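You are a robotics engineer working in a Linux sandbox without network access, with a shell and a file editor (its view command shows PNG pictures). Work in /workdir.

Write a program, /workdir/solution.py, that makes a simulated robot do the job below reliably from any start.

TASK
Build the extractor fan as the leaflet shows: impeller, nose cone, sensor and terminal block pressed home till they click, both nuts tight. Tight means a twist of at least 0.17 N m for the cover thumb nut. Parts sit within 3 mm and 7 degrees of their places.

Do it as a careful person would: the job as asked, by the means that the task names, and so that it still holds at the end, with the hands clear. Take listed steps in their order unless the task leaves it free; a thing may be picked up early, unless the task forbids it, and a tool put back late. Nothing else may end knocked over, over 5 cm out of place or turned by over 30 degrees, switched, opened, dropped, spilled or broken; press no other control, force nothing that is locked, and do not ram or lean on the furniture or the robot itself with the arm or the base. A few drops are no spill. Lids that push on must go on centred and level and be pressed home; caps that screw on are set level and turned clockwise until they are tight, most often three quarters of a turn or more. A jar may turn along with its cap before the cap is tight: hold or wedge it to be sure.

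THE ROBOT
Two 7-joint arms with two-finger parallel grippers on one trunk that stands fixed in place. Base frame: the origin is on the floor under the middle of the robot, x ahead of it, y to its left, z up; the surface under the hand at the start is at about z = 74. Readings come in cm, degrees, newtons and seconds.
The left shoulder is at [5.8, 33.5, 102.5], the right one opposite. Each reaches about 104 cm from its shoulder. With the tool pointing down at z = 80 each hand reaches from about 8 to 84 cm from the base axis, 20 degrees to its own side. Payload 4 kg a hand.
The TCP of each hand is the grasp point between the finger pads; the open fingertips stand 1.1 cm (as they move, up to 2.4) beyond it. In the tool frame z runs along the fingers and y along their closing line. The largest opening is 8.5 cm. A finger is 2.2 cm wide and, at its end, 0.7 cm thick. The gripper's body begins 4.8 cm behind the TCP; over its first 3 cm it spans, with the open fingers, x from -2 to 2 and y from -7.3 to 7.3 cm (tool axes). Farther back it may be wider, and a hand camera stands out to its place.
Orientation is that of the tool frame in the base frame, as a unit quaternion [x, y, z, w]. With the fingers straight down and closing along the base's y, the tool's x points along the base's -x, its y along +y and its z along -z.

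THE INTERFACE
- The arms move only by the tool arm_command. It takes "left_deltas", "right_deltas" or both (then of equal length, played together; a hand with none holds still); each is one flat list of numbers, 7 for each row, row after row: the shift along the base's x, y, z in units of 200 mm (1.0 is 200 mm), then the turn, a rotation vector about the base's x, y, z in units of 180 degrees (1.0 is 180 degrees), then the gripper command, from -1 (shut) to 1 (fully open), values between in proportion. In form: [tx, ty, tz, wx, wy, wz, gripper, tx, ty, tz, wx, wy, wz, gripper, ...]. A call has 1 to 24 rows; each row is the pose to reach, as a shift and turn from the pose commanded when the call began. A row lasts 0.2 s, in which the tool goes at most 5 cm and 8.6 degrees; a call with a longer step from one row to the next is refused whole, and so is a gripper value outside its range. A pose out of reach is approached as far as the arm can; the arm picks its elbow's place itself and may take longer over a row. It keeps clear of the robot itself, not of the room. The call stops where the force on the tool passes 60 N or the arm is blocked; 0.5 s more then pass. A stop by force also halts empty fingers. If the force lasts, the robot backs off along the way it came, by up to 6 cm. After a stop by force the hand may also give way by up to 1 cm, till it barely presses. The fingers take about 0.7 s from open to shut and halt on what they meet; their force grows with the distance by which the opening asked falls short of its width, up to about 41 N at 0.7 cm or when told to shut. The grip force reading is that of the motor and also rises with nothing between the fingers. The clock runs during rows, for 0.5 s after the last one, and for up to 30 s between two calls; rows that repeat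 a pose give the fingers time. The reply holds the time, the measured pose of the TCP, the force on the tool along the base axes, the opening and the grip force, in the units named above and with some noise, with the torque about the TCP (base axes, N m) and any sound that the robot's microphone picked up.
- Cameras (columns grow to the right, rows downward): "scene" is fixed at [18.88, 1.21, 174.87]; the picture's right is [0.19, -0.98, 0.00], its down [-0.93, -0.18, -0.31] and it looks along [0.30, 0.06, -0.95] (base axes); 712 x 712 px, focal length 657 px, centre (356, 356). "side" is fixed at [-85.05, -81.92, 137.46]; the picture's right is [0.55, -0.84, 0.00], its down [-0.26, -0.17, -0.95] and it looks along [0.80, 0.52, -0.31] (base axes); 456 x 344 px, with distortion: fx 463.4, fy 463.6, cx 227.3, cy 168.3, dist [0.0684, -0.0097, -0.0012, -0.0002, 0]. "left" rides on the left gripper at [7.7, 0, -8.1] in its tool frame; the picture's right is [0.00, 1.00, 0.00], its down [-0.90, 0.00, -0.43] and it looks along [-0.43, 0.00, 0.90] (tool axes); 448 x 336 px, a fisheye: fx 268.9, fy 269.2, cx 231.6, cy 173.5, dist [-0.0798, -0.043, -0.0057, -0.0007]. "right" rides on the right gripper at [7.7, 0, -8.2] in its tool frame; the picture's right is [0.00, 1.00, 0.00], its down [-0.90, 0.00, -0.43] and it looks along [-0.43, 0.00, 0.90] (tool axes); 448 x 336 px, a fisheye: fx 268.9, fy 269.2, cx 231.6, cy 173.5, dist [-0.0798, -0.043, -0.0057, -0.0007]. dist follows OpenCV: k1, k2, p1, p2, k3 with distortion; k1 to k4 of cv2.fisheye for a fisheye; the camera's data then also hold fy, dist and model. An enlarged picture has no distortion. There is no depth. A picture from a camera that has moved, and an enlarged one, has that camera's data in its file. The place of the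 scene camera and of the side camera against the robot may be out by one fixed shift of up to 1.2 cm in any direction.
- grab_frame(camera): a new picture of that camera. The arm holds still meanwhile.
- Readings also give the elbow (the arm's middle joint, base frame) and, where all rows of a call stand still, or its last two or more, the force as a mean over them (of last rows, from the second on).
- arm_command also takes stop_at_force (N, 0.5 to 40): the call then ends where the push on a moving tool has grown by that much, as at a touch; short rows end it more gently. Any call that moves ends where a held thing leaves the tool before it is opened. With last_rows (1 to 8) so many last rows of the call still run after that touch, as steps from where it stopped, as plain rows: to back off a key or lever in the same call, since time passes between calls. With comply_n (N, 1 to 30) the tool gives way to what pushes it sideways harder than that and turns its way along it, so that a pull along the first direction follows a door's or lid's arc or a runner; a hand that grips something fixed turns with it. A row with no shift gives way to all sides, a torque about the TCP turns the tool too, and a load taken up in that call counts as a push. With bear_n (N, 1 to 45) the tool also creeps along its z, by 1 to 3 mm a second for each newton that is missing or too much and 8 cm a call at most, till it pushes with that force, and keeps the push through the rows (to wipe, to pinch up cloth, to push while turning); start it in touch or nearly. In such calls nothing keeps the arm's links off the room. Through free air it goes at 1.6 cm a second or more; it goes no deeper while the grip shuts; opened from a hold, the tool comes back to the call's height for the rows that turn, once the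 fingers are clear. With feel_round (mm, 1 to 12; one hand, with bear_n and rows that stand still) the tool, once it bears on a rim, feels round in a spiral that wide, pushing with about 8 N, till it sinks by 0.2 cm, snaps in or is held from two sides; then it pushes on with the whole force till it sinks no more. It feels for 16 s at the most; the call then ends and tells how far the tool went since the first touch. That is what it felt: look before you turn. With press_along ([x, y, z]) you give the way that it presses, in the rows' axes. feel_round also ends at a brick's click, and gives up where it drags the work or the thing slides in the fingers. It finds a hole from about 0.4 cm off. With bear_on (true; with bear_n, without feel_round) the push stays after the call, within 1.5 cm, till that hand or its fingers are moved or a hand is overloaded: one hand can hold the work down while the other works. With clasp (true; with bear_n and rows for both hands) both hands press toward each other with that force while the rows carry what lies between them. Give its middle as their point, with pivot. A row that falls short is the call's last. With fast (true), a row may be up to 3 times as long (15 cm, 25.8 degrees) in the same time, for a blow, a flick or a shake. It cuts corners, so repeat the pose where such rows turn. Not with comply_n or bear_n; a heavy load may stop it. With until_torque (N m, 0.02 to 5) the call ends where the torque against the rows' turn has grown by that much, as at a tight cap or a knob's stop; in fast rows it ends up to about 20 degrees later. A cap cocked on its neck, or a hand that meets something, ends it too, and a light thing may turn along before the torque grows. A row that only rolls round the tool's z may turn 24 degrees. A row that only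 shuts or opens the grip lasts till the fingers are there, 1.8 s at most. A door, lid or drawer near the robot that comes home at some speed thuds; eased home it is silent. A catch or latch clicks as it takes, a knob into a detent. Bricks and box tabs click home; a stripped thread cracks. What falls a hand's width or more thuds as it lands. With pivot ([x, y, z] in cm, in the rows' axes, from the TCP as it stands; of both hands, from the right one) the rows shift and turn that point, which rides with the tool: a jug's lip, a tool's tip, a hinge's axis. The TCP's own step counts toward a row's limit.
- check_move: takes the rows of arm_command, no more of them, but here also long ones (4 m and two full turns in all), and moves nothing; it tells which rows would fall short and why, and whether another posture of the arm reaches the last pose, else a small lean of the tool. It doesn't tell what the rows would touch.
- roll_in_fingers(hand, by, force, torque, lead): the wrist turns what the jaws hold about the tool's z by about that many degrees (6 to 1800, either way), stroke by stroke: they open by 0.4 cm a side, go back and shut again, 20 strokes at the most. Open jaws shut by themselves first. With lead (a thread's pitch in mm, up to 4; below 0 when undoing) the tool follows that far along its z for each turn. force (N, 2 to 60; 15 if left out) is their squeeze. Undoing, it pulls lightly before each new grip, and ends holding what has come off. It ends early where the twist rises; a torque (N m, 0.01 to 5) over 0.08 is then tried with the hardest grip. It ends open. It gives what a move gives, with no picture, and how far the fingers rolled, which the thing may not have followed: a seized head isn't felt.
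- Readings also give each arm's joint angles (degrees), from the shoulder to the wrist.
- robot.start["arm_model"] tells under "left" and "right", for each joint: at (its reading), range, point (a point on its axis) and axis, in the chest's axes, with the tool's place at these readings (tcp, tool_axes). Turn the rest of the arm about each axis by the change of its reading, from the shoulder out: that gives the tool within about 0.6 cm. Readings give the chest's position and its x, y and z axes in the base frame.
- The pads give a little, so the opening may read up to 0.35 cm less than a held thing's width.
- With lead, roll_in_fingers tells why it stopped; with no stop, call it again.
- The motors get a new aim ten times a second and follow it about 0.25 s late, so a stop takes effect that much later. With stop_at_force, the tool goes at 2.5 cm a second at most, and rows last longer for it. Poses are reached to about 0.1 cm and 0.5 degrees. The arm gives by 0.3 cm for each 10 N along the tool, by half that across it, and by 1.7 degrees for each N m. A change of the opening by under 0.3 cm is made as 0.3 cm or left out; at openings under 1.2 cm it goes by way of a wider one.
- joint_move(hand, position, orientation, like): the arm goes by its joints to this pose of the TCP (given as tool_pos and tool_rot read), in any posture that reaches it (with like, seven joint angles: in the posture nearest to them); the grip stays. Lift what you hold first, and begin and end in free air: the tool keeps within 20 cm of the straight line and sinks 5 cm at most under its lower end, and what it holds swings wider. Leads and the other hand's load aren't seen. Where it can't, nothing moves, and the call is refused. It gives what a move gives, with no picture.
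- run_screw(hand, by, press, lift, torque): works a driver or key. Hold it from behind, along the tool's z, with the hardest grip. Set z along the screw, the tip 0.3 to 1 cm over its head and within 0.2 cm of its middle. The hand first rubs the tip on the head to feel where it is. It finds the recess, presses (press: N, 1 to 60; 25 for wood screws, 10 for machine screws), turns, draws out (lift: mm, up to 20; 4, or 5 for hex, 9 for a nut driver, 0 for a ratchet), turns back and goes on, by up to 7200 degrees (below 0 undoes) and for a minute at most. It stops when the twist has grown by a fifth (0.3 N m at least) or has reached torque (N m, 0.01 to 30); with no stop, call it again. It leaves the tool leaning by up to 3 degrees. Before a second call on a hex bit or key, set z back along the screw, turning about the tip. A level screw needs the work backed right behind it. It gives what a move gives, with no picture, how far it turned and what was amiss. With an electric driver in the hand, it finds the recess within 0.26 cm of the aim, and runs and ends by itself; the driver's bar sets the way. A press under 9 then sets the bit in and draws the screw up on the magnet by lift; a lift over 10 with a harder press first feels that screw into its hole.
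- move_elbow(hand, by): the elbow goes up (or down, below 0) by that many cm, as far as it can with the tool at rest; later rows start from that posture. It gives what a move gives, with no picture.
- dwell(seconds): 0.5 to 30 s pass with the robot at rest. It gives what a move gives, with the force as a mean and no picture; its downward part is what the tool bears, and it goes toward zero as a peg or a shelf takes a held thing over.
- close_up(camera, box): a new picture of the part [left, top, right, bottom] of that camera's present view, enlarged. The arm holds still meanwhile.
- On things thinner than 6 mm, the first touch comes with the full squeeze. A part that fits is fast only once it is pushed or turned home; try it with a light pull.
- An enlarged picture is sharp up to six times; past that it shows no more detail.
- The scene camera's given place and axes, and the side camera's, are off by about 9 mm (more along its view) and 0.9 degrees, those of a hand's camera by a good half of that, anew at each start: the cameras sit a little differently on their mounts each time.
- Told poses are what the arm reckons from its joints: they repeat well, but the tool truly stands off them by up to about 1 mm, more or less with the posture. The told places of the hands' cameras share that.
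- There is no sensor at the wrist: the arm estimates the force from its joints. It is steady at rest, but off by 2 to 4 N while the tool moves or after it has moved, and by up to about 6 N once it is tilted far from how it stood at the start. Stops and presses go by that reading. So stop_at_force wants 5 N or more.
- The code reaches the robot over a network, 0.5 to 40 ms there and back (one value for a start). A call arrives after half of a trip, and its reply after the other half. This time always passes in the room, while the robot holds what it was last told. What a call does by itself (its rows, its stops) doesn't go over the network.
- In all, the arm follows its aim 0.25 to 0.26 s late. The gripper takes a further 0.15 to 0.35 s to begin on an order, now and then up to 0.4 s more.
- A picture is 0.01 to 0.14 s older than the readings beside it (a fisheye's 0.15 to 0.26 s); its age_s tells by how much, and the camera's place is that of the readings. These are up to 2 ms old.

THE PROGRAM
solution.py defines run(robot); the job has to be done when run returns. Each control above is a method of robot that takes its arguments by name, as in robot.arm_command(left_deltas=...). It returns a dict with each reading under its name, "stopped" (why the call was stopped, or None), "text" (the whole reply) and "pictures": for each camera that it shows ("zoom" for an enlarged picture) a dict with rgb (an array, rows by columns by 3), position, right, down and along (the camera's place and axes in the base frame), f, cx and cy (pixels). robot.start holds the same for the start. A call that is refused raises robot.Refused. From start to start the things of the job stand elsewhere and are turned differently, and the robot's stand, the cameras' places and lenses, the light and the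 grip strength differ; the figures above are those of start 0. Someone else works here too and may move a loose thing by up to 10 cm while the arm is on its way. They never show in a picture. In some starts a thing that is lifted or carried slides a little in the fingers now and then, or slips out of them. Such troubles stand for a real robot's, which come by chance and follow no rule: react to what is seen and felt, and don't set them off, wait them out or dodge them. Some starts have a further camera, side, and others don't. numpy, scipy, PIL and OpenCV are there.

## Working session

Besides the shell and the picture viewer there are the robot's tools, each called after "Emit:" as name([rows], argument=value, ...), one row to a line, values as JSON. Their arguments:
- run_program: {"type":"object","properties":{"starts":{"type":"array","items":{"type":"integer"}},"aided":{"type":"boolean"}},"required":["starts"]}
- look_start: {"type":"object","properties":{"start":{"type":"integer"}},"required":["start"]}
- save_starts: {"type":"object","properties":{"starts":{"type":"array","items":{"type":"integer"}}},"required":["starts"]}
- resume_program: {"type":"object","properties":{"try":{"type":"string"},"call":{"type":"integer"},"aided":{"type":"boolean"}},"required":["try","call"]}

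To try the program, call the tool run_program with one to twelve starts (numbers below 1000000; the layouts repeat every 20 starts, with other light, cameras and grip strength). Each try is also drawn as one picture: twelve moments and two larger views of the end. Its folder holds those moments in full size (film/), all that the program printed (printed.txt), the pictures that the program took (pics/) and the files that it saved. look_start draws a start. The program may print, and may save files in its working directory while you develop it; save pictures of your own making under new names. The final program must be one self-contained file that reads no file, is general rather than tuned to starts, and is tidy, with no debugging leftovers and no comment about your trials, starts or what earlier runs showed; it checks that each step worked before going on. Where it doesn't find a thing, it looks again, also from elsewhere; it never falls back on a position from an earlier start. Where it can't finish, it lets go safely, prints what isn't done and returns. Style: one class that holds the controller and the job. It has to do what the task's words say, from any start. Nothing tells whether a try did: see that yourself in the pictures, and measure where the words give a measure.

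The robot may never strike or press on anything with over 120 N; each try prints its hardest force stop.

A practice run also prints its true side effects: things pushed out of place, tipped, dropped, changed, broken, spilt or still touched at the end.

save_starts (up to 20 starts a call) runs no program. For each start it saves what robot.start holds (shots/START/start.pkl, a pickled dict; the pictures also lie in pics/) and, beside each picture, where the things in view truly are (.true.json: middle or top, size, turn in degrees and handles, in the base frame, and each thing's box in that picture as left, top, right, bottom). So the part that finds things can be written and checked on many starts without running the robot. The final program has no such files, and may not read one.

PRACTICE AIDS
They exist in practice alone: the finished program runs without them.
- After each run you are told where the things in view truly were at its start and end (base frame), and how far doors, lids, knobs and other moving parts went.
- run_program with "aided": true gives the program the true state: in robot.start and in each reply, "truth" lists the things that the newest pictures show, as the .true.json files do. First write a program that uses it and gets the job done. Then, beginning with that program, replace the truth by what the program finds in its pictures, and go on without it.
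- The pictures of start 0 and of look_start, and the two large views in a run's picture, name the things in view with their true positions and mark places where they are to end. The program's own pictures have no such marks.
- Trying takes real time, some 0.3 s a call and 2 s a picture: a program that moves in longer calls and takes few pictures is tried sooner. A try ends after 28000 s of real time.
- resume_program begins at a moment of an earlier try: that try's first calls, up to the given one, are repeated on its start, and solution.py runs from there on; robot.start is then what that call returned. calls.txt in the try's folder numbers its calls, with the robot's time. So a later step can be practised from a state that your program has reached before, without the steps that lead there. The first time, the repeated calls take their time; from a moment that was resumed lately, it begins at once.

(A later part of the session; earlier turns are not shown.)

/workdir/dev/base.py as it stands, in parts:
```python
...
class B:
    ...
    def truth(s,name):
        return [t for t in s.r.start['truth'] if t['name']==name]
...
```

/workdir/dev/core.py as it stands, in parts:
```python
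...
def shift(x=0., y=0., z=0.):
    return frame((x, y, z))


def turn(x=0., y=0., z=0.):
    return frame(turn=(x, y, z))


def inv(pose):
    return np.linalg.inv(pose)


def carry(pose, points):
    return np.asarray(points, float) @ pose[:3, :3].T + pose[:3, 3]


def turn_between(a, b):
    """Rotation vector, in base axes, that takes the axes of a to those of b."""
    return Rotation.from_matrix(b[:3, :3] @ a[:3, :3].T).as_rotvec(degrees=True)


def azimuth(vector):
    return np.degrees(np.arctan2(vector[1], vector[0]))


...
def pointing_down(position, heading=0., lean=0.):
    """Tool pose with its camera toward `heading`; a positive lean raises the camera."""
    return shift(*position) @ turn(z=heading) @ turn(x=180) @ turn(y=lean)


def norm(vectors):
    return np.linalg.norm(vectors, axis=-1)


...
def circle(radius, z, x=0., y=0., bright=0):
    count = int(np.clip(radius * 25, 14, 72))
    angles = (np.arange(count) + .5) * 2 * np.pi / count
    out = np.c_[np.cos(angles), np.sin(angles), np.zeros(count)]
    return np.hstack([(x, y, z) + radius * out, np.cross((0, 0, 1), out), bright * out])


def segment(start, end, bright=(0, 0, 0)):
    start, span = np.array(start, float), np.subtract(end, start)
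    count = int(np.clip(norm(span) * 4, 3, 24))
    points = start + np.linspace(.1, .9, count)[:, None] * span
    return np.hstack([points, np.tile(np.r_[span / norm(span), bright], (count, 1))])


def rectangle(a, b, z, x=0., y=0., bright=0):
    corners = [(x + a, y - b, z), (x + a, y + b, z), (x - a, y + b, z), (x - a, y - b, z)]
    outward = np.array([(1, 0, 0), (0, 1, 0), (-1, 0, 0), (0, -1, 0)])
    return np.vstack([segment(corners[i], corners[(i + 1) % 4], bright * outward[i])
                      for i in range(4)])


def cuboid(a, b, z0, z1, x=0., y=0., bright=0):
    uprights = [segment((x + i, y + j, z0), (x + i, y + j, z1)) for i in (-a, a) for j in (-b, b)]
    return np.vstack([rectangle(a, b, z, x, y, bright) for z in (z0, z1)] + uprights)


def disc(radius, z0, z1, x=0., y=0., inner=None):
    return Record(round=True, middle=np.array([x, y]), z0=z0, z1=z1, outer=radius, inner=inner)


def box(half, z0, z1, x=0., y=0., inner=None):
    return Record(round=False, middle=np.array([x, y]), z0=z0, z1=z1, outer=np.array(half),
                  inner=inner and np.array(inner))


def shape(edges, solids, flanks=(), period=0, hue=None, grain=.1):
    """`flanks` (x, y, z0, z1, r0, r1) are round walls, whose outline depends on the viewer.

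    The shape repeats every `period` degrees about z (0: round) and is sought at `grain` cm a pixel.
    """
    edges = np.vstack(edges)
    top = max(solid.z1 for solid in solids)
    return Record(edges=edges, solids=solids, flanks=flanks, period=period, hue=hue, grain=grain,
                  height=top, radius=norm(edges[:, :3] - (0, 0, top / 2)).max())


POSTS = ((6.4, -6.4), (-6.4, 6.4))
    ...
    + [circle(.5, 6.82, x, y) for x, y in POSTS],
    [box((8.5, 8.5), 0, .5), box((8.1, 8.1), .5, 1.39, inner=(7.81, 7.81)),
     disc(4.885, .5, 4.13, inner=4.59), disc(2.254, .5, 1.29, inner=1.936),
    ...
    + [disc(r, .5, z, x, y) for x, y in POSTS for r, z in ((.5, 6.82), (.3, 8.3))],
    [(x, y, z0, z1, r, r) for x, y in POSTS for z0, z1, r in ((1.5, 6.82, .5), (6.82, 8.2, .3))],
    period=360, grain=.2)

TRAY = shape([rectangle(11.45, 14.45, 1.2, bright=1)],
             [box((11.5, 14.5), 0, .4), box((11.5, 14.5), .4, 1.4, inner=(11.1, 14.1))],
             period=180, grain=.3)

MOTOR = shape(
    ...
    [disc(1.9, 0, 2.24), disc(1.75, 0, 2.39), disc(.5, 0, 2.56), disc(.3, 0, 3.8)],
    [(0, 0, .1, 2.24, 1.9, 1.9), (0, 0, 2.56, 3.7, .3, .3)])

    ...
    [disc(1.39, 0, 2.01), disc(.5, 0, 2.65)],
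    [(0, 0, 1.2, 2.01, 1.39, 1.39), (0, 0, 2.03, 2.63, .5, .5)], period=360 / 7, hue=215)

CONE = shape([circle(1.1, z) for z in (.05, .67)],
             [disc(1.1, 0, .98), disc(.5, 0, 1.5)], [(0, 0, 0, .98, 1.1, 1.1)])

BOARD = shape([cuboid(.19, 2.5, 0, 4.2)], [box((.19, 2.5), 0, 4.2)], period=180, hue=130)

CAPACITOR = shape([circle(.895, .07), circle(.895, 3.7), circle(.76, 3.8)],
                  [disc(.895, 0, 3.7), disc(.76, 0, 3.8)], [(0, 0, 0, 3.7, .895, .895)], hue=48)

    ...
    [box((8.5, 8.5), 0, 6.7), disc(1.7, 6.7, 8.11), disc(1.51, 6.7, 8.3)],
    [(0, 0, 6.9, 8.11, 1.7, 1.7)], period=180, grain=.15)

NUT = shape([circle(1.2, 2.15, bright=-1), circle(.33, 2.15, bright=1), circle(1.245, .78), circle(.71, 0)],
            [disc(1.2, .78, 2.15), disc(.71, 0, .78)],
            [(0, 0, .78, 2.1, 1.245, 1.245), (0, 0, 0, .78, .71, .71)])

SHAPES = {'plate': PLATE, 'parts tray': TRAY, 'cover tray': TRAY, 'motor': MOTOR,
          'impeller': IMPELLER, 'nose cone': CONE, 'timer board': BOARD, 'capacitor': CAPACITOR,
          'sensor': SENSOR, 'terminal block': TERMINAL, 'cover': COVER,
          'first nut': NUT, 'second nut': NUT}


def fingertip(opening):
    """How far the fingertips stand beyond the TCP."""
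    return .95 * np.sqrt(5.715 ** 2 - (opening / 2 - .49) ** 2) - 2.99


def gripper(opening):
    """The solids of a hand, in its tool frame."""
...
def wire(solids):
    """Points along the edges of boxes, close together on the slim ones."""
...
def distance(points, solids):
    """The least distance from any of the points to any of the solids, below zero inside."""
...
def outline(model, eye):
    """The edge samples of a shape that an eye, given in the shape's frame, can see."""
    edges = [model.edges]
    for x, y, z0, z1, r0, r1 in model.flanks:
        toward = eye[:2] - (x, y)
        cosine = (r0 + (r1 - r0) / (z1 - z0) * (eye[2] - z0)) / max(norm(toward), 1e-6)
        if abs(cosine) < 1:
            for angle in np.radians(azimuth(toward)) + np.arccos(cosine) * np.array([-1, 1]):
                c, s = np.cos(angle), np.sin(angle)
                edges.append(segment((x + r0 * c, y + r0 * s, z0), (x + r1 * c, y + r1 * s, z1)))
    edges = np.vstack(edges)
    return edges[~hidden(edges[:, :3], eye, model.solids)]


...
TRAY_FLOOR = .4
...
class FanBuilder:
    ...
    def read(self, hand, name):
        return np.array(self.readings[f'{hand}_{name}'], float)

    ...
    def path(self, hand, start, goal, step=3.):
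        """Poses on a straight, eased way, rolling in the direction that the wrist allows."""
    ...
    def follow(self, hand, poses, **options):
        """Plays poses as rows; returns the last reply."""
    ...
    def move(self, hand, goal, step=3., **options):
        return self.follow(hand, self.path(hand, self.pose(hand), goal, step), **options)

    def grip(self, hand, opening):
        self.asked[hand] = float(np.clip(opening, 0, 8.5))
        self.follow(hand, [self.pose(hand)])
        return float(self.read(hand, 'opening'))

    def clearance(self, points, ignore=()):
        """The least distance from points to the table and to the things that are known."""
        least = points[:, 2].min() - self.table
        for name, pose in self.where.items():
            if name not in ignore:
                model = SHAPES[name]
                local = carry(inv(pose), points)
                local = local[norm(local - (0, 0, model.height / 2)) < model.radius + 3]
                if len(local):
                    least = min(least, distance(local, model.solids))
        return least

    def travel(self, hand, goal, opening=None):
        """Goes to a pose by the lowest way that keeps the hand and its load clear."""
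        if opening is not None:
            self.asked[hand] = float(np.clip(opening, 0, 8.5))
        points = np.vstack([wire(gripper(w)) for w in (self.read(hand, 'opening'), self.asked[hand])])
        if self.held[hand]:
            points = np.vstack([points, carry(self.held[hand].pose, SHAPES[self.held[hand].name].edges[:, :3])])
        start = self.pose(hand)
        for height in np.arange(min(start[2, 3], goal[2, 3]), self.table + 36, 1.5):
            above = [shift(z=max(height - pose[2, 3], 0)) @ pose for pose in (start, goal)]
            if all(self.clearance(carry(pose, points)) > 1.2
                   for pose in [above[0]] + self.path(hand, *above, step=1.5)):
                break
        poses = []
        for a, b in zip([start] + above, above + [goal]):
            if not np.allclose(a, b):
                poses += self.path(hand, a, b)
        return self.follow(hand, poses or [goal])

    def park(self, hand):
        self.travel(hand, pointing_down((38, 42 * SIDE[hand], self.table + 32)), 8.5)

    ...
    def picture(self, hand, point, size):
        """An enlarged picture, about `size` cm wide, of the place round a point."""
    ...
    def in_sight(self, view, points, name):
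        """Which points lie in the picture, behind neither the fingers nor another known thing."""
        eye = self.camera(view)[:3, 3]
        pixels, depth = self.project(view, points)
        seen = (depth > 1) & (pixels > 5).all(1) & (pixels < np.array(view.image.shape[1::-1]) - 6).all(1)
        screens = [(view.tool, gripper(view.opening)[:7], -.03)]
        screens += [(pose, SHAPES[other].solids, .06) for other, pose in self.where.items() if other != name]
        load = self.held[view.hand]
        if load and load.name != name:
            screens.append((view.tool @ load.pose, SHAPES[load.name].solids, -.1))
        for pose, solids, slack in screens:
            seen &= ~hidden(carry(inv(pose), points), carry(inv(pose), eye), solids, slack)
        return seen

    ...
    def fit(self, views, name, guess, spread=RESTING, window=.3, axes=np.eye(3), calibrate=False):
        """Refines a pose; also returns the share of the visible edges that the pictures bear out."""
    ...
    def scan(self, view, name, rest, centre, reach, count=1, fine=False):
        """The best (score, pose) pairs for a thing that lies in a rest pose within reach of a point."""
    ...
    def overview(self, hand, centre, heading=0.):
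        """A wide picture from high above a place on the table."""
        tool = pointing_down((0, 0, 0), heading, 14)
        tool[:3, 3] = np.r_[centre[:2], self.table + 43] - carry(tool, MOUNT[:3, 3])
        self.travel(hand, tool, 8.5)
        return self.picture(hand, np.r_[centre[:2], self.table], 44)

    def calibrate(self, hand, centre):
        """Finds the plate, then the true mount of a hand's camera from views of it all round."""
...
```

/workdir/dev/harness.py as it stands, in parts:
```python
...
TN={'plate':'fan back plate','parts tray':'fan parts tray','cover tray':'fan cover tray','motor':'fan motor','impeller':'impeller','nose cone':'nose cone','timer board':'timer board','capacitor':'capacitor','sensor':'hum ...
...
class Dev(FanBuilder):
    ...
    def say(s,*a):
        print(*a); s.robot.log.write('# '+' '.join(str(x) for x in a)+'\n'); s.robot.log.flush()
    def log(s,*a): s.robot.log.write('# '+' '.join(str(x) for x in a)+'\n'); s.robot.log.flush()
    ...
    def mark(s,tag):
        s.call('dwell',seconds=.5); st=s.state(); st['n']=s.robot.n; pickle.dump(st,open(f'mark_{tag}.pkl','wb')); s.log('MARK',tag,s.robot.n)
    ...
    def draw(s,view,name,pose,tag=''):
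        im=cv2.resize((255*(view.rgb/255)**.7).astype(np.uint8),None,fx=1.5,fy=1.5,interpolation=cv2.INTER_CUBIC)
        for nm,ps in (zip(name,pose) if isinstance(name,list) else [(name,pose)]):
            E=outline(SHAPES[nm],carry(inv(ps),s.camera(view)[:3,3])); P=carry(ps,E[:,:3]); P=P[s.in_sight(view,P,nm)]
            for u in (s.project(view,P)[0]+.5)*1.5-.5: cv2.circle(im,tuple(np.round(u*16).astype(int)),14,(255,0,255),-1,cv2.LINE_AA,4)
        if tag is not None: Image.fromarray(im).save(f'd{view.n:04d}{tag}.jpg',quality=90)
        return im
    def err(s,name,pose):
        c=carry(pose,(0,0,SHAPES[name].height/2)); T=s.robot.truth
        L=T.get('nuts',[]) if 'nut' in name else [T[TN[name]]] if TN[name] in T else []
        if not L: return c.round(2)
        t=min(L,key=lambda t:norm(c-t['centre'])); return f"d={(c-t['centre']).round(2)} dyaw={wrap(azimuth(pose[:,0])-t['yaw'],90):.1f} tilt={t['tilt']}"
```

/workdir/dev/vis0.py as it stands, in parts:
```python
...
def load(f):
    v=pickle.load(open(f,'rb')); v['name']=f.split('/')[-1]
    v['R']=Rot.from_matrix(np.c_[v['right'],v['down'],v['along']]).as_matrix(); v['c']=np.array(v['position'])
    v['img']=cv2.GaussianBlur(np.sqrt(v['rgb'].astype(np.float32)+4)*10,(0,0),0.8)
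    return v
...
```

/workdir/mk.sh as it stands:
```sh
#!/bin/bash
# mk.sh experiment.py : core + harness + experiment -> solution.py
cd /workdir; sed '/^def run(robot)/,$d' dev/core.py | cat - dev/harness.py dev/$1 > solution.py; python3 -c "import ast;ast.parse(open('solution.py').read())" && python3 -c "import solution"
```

View /workdir/v.png

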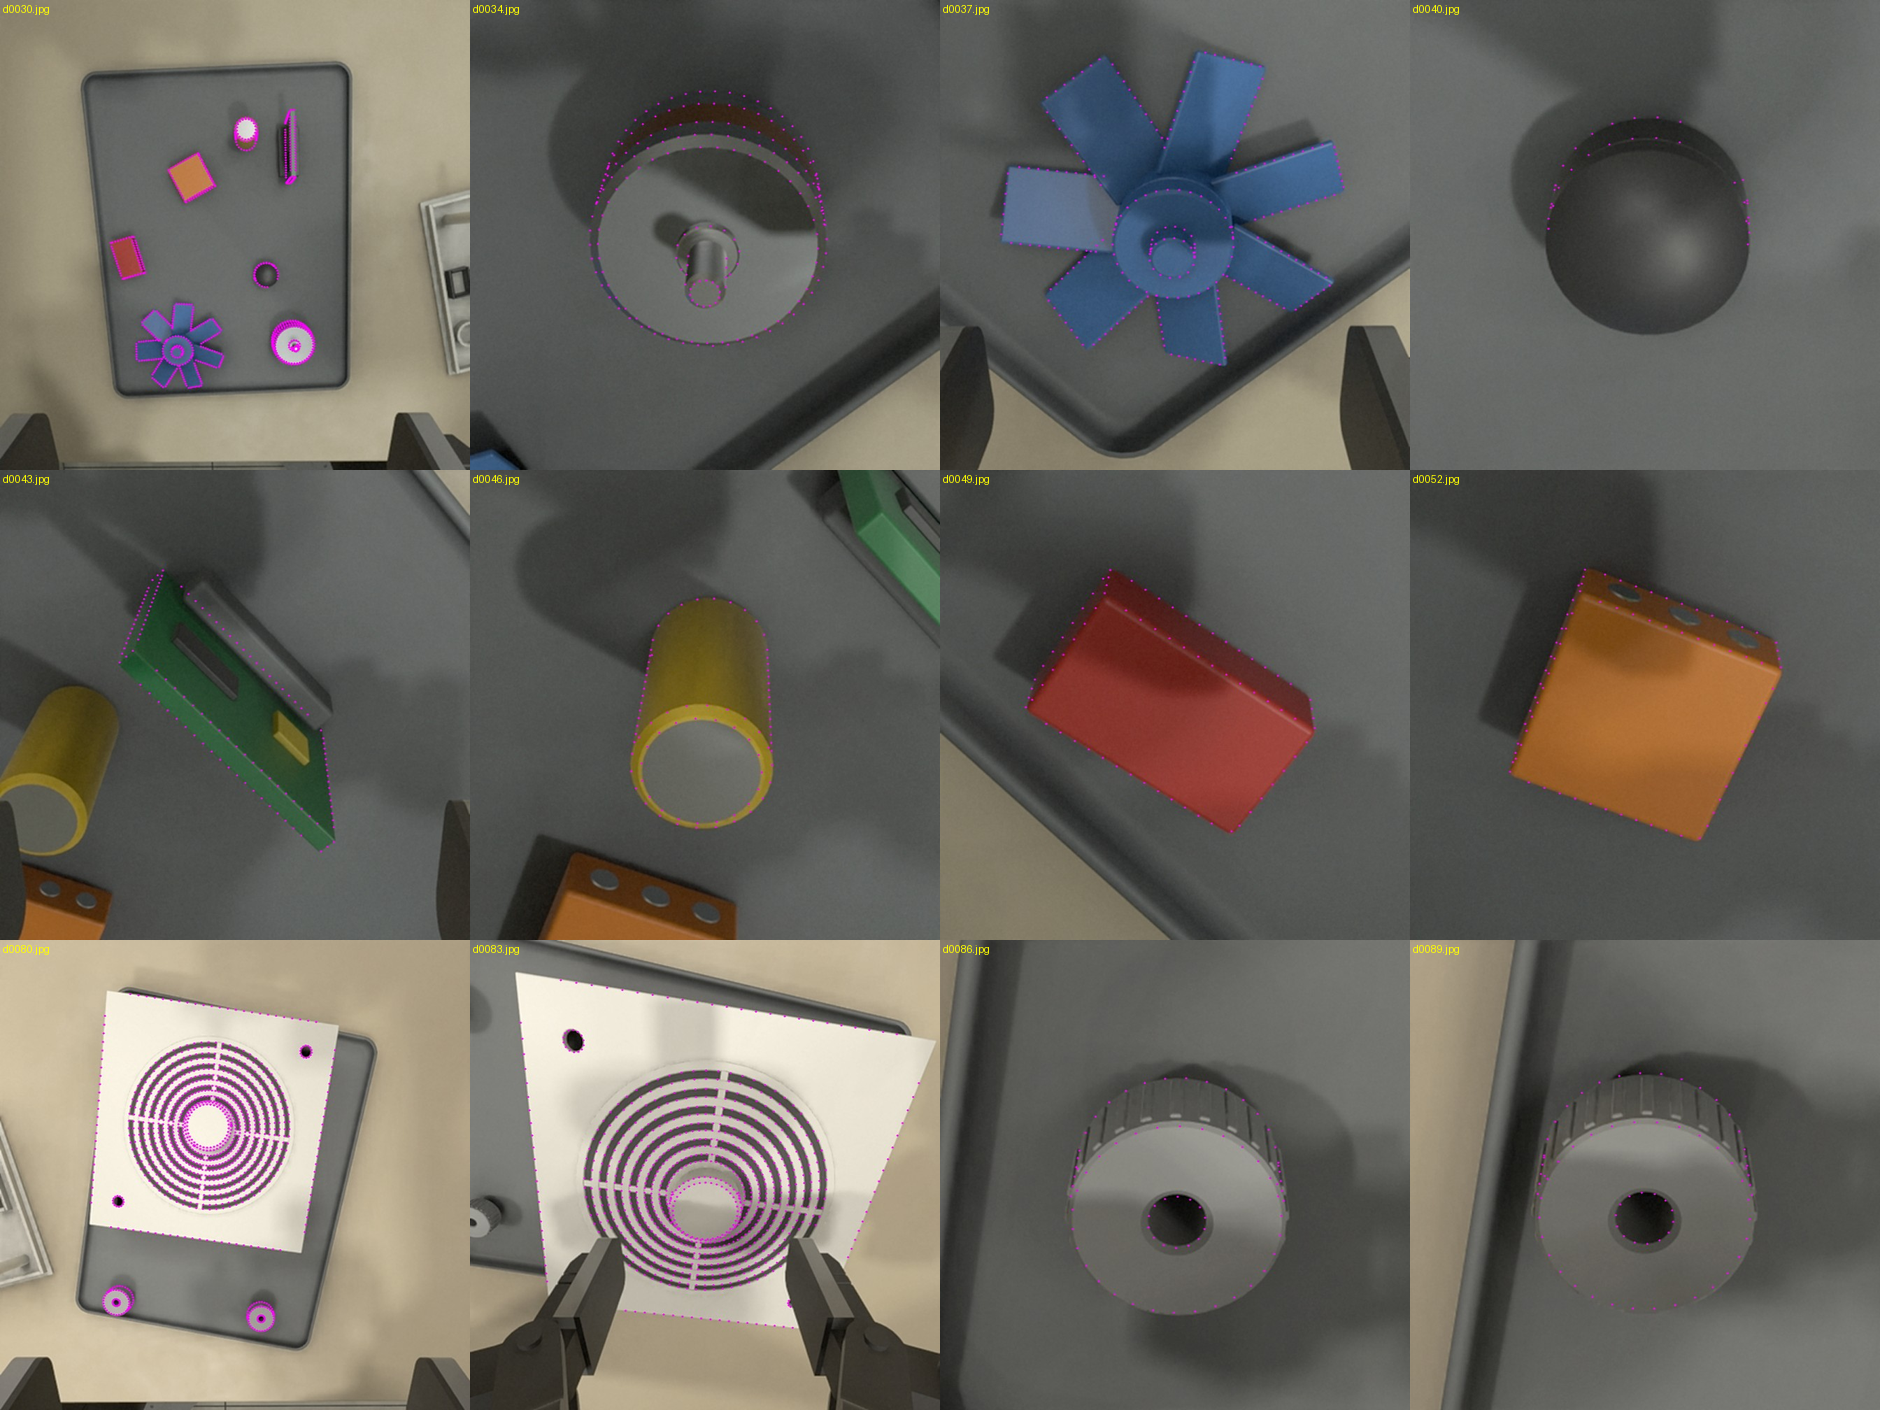

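```bash
cd /workdir && python3 - <<'E'
s=open('dev/core.py').read()
def rep(a,b):
    global s
    assert s.count(a)==1,(a,s.count(a)); s=s.replace(a,b)
rep('''def shape(edges, solids, flanks=(), period=0, hue=None, grain=.1):
    """`flanks` (x, y, z0, z1, r0, r1) are round walls, whose outline depends on the viewer.

    The shape repeats every `period` degrees about z (0: round) and is sought at `grain` cm a pixel.
    """''','''def shape(edges, solids, flanks=(), period=0, hue=None, grain=.1, bulk=()):
    """`flanks` (x, y, z0, z1, radius) are round walls, whose outline depends on the viewer.

    The shape repeats every `period` degrees about z (0: round) and is sought at `grain` cm a pixel.
    `bulk` is further room that it takes up without hiding its own edges.
    """''')
rep('''                  height=top, radius''','''                  bulk=solids + list(bulk), height=top, radius''')
rep('''    [box((8.5, 8.5), 0, .5), box((8.1''','''    [box((8.1''')
rep('''[(x, y, z0, z1, r, r) for x, y''','''[(x, y, z0, z1, r) for x, y''')
rep('''TRAY = shape([rectangle(11.45, 14.45, 1.2, bright=1)],
             [box((11.5, 14.5), 0, .4), box((11.5, 14.5), .4, 1.4, inner=(11.1, 14.1))],
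             period=180, grain=.3)
''','''TRAY = shape([rectangle(11.45, 14.45, 1.2, bright=1)], [box((11.4, 14.4), 0, 1.2, inner=(11.1, 14.1))],
             period=180, grain=.3, bulk=[box((11.5, 14.5), 0, 1.4, inner=(11.1, 14.1))])

HOLDER = shape([cuboid(.88, 2, 0, .95)], [box((.88, 2), 0, .95)])

BACKDROP = shape([cuboid(10, 20, 0, 32, x=10)], [box((10, 20), 0, 32, x=10)])
''')
rep('[(0, 0, .1, 2.24, 1.9, 1.9), (0, 0, 2.56, 3.7, .3, .3)]','[(0, 0, .1, 2.24, 1.9), (0, 0, 2.56, 3.7, .3)]')
rep('''[(0, 0, 1.2, 2.01, 1.39, 1.39), (0, 0, 2.03, 2.63, .5, .5)], period=360 / 7, hue=215)''','''[(0, 0, 1.2, 2.01, 1.39), (0, 0, 2.03, 2.63, .5)],
    period=360 / 7, hue=215, bulk=[disc(4.3, .1, 1.1)])''')
rep('''CONE = shape([circle(1.1, z) for z in (.05, .67)],
             [disc(1.1, 0, .98), disc(.5, 0, 1.5)], [(0, 0, 0, .98, 1.1, 1.1)])''','''CONE = shape([circle(1.1, .05), circle(1.1, .67), circle(1.08, 1.05)],
             [disc(1.1, 0, .98), disc(.5, 0, 1.5)], [(0, 0, 0, .98, 1.1)])''')
rep('''period=180, hue=130)''','''period=180, hue=130,
              bulk=[box((.36, 2), 1.7, 2.8)])''')
rep('(0, 0, 0, 3.7, .895, .895)','(0, 0, 0, 3.7, .895)'); rep('(0, 0, 6.9, 8.11, 1.7, 1.7)','(0, 0, 6.9, 8.11, 1.7)')
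rep('[(0, 0, .78, 2.1, 1.245, 1.245), (0, 0, 0, .78, .71, .71)]','[(0, 0, .78, 2.1, 1.245), (0, 0, 0, .78, .71)]')
rep("""'first nut': NUT, 'second nut': NUT}
""","""'first nut': NUT, 'second nut': NUT, 'holder': HOLDER,
          'behind parts tray': BACKDROP, 'behind cover tray': BACKDROP}


def step(seat, depth, grips, clicks=False):
    \"\"\"A part goes `depth` into its `seat` on the plate; `grips` are (heading, width, tip height).\"\"\"
    return Record(seat=seat, depth=depth, grips=grips, clicks=clicks)


STEPS = {
    'motor': step(shift(z=.535), .76, [(0, 3.8, 1.05)]),
    'impeller': step(shift(z=3.1), 1.25, [(0, 2.78, 1.25)], clicks=True),
    'nose cone': step(shift(z=5.12), .65, [(0, 2.2, .2)], clicks=True),
    'timer board': step(shift(6.4, 1.2, .5), 1, [(0, 5, 2.6), (90, .4, 3)]),
    'capacitor': step(shift(-6.3, -4.5, .5), 1, [(0, 1.8, 2)]),
    'sensor': step(shift(-6.4, .5, .5), 1, [(0, 2, 2.1)], clicks=True),
    'terminal block': step(shift(0, -6.35, .5) @ turn(z=90), 1, [(0, 3, 1.8)], clicks=True),
    'cover': step(shift(z=.5), 1.5, [(0, 3.4, 6.95), (90, 3.4, 6.95)]),
    'first nut': step(shift(*POSTS[0], 7.2), 1.1, [(0, 2.5, 1.1)]),
    'second nut': step(shift(*POSTS[1], 7.2), 1.1, [(0, 2.5, 1.1)]),
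}
""")
rep('''    for x, y, z0, z1, r0, r1 in model.flanks:
        toward = eye[:2] - (x, y)
        cosine = (r0 + (r1 - r0) / (z1 - z0) * (eye[2] - z0)) / max(norm(toward), 1e-6)
        if abs(cosine) < 1:
            for angle in np.radians(azimuth(toward)) + np.arccos(cosine) * np.array([-1, 1]):
                c, s = np.cos(angle), np.sin(angle)
                edges.append(segment((x + r0 * c, y + r0 * s, z0), (x + r1 * c, y + r1 * s, z1)))
''','''    for x, y, z0, z1, radius in model.flanks:
        toward = eye[:2] - (x, y)
        if norm(toward) > radius:
            for angle in np.radians(azimuth(toward)) + np.arccos(radius / norm(toward)) * np.array([-1, 1]):
                spot = (x + radius * np.cos(angle), y + radius * np.sin(angle))
                edges.append(segment((*spot, z0), (*spot, z1)))
''')
rep('''        """The least distance from points to the table and to the things that are known."""
        least = points[:, 2].min() - self.table
''','''        """The least distance from points to the things that are known, up to 3 cm."""
        least = 3.
''')
rep('distance(local, model.solids))','distance(local, model.bulk))')
rep('''(pose, SHAPES[other].solids, .06)''','''(pose, SHAPES[other].bulk, .06)''')
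rep('''SHAPES[load.name].solids, -.1)''','''SHAPES[load.name].bulk, -.1)''')
rep('''            if all(self.clearance(carry(pose, points)) > 1.2
                   for pose in [above[0]] + self.path(hand, *above, step=1.5)):''','''            swept = (carry(pose, points) for pose in [above[0]] + self.path(hand, *above, step=1.5))
            if all(min(self.clearance(p), p[:, 2].min() - self.table - TRAY_FLOOR) > 1.2 for p in swept):''')
s+='''
    # ------------------------------------------------------------ handling

    def twins(self, name):
        """The turns about its axis that leave a part as it was."""
        period = SHAPES[name].period
        return [turn(z=angle) for angle in range(0, 360, 180 if period == 180 else 15)]

    def cost(self, hand, tool, opening, ignore):
        """Under 1 for a pose with room round the hand and an easy posture; 10 and more if not possible."""
        room, strain = self.clearance(carry(tool, wire(gripper(opening))), ignore), self.strain(hand, tool)
        cramped = 10 - room if room < .05 else .3 / room
        return cramped + (strain ** 2 if strain < 1 else 10 * strain)

    def grasps(self, name, pose):
        """(tool pose, width) pairs for taking an upright part from above."""
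        level = shift(*pose[:3, 3]) @ turn(z=azimuth(pose[:, 0]))
        return [(level @ twin @ pointing_down((0, 0, height + fingertip(width)), heading), width)
                for heading, width, height in STEPS[name].grips for twin in self.twins(name)]

    def choose(self, hand, name, grasps):
        """The best of some grasps, with the opening at which to come in."""
        options = [Record(tool=tool, width=width, opening=width + gap,
                          cost=self.cost(hand, tool, width + gap, [name]) + .3 / gap
                          + norm(turn_between(self.pose(hand), tool)) / 900)
                   for tool, width in grasps for gap in (1.4, .7, .3)]
        return min(options, key=lambda option: option.cost)

    def steer(self, hand, goal):
        """Moves to a pose nearby and corrects what is left."""
        for _ in range(3):
            self.move(hand, goal, 1.)
            pose = self.pose(hand)
            if norm(pose[:3, 3] - goal[:3, 3]) < .025 and norm(turn_between(pose, goal)) < .2:
                break
'''
open('dev/core.py','w').write(s)
E
cat > dev/x2.py <<'E'

FLAT=shift(z=.6)@turn(y=90)
def survey(s):
    c=s.where['plate'][:3,3]+(3,27,0)
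    v=s.overview('left',c); N=[];P=[]
    for name,rest,lev in(('parts tray',np.eye(4),0),('motor',np.eye(4),.4),('impeller',np.eye(4),.4),('nose cone',np.eye(4),.4),('timer board',np.eye(4),.4),('capacitor',np.eye(4),.4),('sensor',FLAT,.4),('terminal block',FLAT,.4)):
        f=s.scan(v,name,rest,c+(0,0,lev),12 if lev==0 else 20,3); p,sh=s.fit([v],name,f[0][1]); N.append(name); P.append(p)
        s.log(name,[round(a,2) for a,_ in f],round(sh,2),s.err(name,p))
    s.draw(v,N,P); s.where.update(zip(N,P)); s.where['holder']=s.where['timer board']
def show(T): return f"{T[:3,3]} r{turn_between(turn(x=180),T)}"
def inhand(s,h,tag):
    L=s.held[h]; m=SHAPES[L.name]; T=s.pose(h)@L.pose
    v=s.picture(h,carry(T,(0,0,m.height/2)),2*m.radius+1.5); T=v.tool@L.pose
    for sp in((.3,.05,.01,.5,3,2),(.3,.05,.3,.5,3,2)):
        q,sh=s.fit([v],L.name,T,sp,.3,v.tool[:3,:3]); 
        s.log(tag,L.name,round(sh,2),'shift in tool',v.tool[:3,:3].T@(q[:3,3]-T[:3,3]),v.tool[:3,:3].T@turn_between(T,q))
        if sp[2]<.1: keep=q
    s.draw(v,L.name,q); return inv(v.tool)@keep
def pick(s,h,name):
    m=SHAPES[name]
    g=s.choose(h,name,s.grasps(name,s.where[name])[:(2 if name=='timer board' else 99)]); up=m.height+1.5-(g.tool[2,3]-fingertip(g.width)-s.where[name][2,3])
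    s.travel(h,shift(z=up)@g.tool,g.opening)
    v=s.picture(h,carry(s.where[name],(0,0,m.height/2)),2*m.radius+2.5); q,sh=s.fit([v],name,s.where[name],window=.5); s.draw(v,name,q)
    s.log('look',name,round(sh,2),q[:3,3]-s.where[name][:3,3],'cost',round(g.cost,2),g.opening,azimuth(g.tool[:,0]))
    T=q@inv(s.where[name])@g.tool; s.where[name]=q
    s.steer(h,shift(z=up)@T); s.move(h,T,.5,stop_at_force=10); s.log('at grasp',s.pose(h)[:3,3]-T[:3,3])
    w=s.grip(h,0); L=inv(s.pose(h))@s.where.pop(name); s.log('held',w,L[:3,3]); L[1,3]=0
    s.held[h]=Record(name=name,pose=L,width=g.width); s.held[h].pose=inhand(s,h,'closed')
    s.move(h,shift(z=2)@s.pose(h),1.)
def insert(s,h,name):
    job=STEPS[name]; L=s.held[h]
    tw=min(s.twins(name),key=lambda t:s.cost(h,s.where['plate']@job.seat@t@inv(L.pose),L.width+.7,['motor','impeller']))
    goal=s.where['plate']@job.seat@tw@inv(L.pose); s.log('place cost',s.cost(h,goal,L.width+.7,['motor','impeller']),azimuth(goal[:,0]))
    s.travel(h,shift(z=job.depth+1.3)@goal); L.pose=inhand(s,h,'hover')
    seat=s.where['plate']@job.seat; v=s.picture(h,seat[:3,3]+(0,0,.5),11)
    q,sh=s.fit([v],'plate',s.where['plate'],(.3,.3,.02,.05,.05,1),.2); s.log('plate',round(sh,2),(q@job.seat)[:3,3]-seat[:3,3],turn_between(s.where['plate'],q)); s.draw(v,'plate',q); s.where['plate']=q
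    goal=s.where['plate']@job.seat@tw@inv(L.pose)
    s.steer(h,shift(z=job.depth+.25)@goal); s.log('hover err',s.pose(h)[:3,3]-goal[:3,3],turn_between(goal,s.pose(h))); s.mark('in_'+name.split()[-1])
    s.move(h,shift(z=-.3)@goal,.2,stop_at_force=8); s.log('touch',s.pose(h)[:3,3]-goal[:3,3])
    if job.clicks:
        for F in(15,30,45):
            r=s.follow(h,[s.pose(h)]*10,bear_n=F); s.log('press',F,s.pose(h)[:3,3]-goal[:3,3])
            if 'click' in r['text']: break
    s.grip(h,L.width+.7); s.held[h]=None; s.where[name]=s.where['plate']@job.seat@tw
    s.move(h,shift(z=4)@s.pose(h),1.5); m=SHAPES[name]
    v=s.picture(h,carry(s.where[name],(0,0,m.height/2)),2*m.radius+2.5); q,sh=s.fit([v],name,s.where[name],(.02,.02,.5,1,1,5)); s.draw(v,name,q)
    s.say('seated',name,round(sh,2),q[:3,3]-s.where[name][:3,3],s.robot.truth.get(TN[name],{}).get('foot_top_z'))
def run(robot):
    s=Dev(robot)
    s.park('right'); s.calibrate('left',np.array([50.,2.])); survey(s)
    for name in list(STEPS)[:5]:
        s.mark(name.split()[-1]); pick(s,'left',name); insert(s,'left',name)
    s.mark('end')
E
./mk.sh x2.py
```

```text
(no output)
```

Emit:
run_program(starts=[0], aided=true)

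```text
start 0: the program ran to its end; ended at 233 s after 162 calls; force stops 0; side effects: none; picture: runs/009_start0/film.png
truly, at the start (base frame, cm): fan back plate middle [41.8, 0.3, 78.1], turned -76.0 degrees; fan motor middle [35.1, 22.1, 76.3], turned -88.0 degrees; timer board middle [52.1, 22.7, 76.5], turned -88.0 degrees; capacitor middle [53.3, 26.5, 76.3], turned 18.0 degrees; fan cover middle [48.4, -25.7, 78.6], turned 172.0 degrees; impeller middle [34.6, 32.9, 75.7], turned -161.0 degrees; nose cone middle [41.4, 24.6, 75.1], turned 37.0 degrees; humidity sensor middle [43.0, 37.3, 75.0], turned -102.0 degrees; terminal block middle [50.0, 31.3, 75.0], turned 28.0 degrees; cover thumb nut middle [33.4, -16.5, 75.5], turned -1.0 degrees; cover thumb nut middle [31.8, -30.0, 75.5], turned -60.0 degrees; fan parts tray middle [44.4, 28.5, 74.7], turned -88.0 degrees; fan leaflet middle [78.0, 11.9, 87.3], turned -104.0 degrees; fan cover tray middle [44.3, -26.1, 74.6], turned -101.0 degrees
truly, at the end (base frame, cm): fan back plate middle [41.8, 0.3, 78.1], turned -76.0 degrees; fan motor middle [41.8, 0.4, 76.4], turned -140.0 degrees; timer board middle [44.5, -5.6, 76.6], turned -76.0 degrees; capacitor middle [35.8, 5.3, 76.4], turned 64.0 degrees; fan cover middle [48.4, -25.7, 78.6], turned 172.0 degrees; impeller middle [41.8, 0.4, 78.5], turned -145.0 degrees; nose cone middle [41.8, 0.4, 80.0], turned -37.0 degrees; humidity sensor middle [43.0, 37.3, 75.0], turned 19.0 degrees; terminal block middle [49.9, 31.3, 75.0], turned 28.0 degrees; cover thumb nut middle [33.4, -16.5, 75.5], turned -1.0 degrees; cover thumb nut middle [31.8, -30.0, 75.5], turned -60.0 degrees; fan parts tray middle [44.4, 28.5, 74.7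], turned -88.0 degrees; fan cover tray middle [44.3, -26.1, 74.6], turned -101.0 degrees; fan leaflet middle [78.0, 11.9, 87.3], turned -104.0 degrees
seated motor 0.86 [0.041 0.02  0.025] [74.5, 78.3]
seated impeller 0.74 [ 0.04  -0.03  -0.054] [77.1, 79.8]
seated nose cone 0.98 [0.004 0.009 0.09 ] [79.2, 80.7]
seated timer board 0.97 [-0.028 -0.007 -0.103] [74.5, 78.7]
seated capacitor 0.99 [-0.018 -0.019 -0.004] [74.5, 78.3]
```

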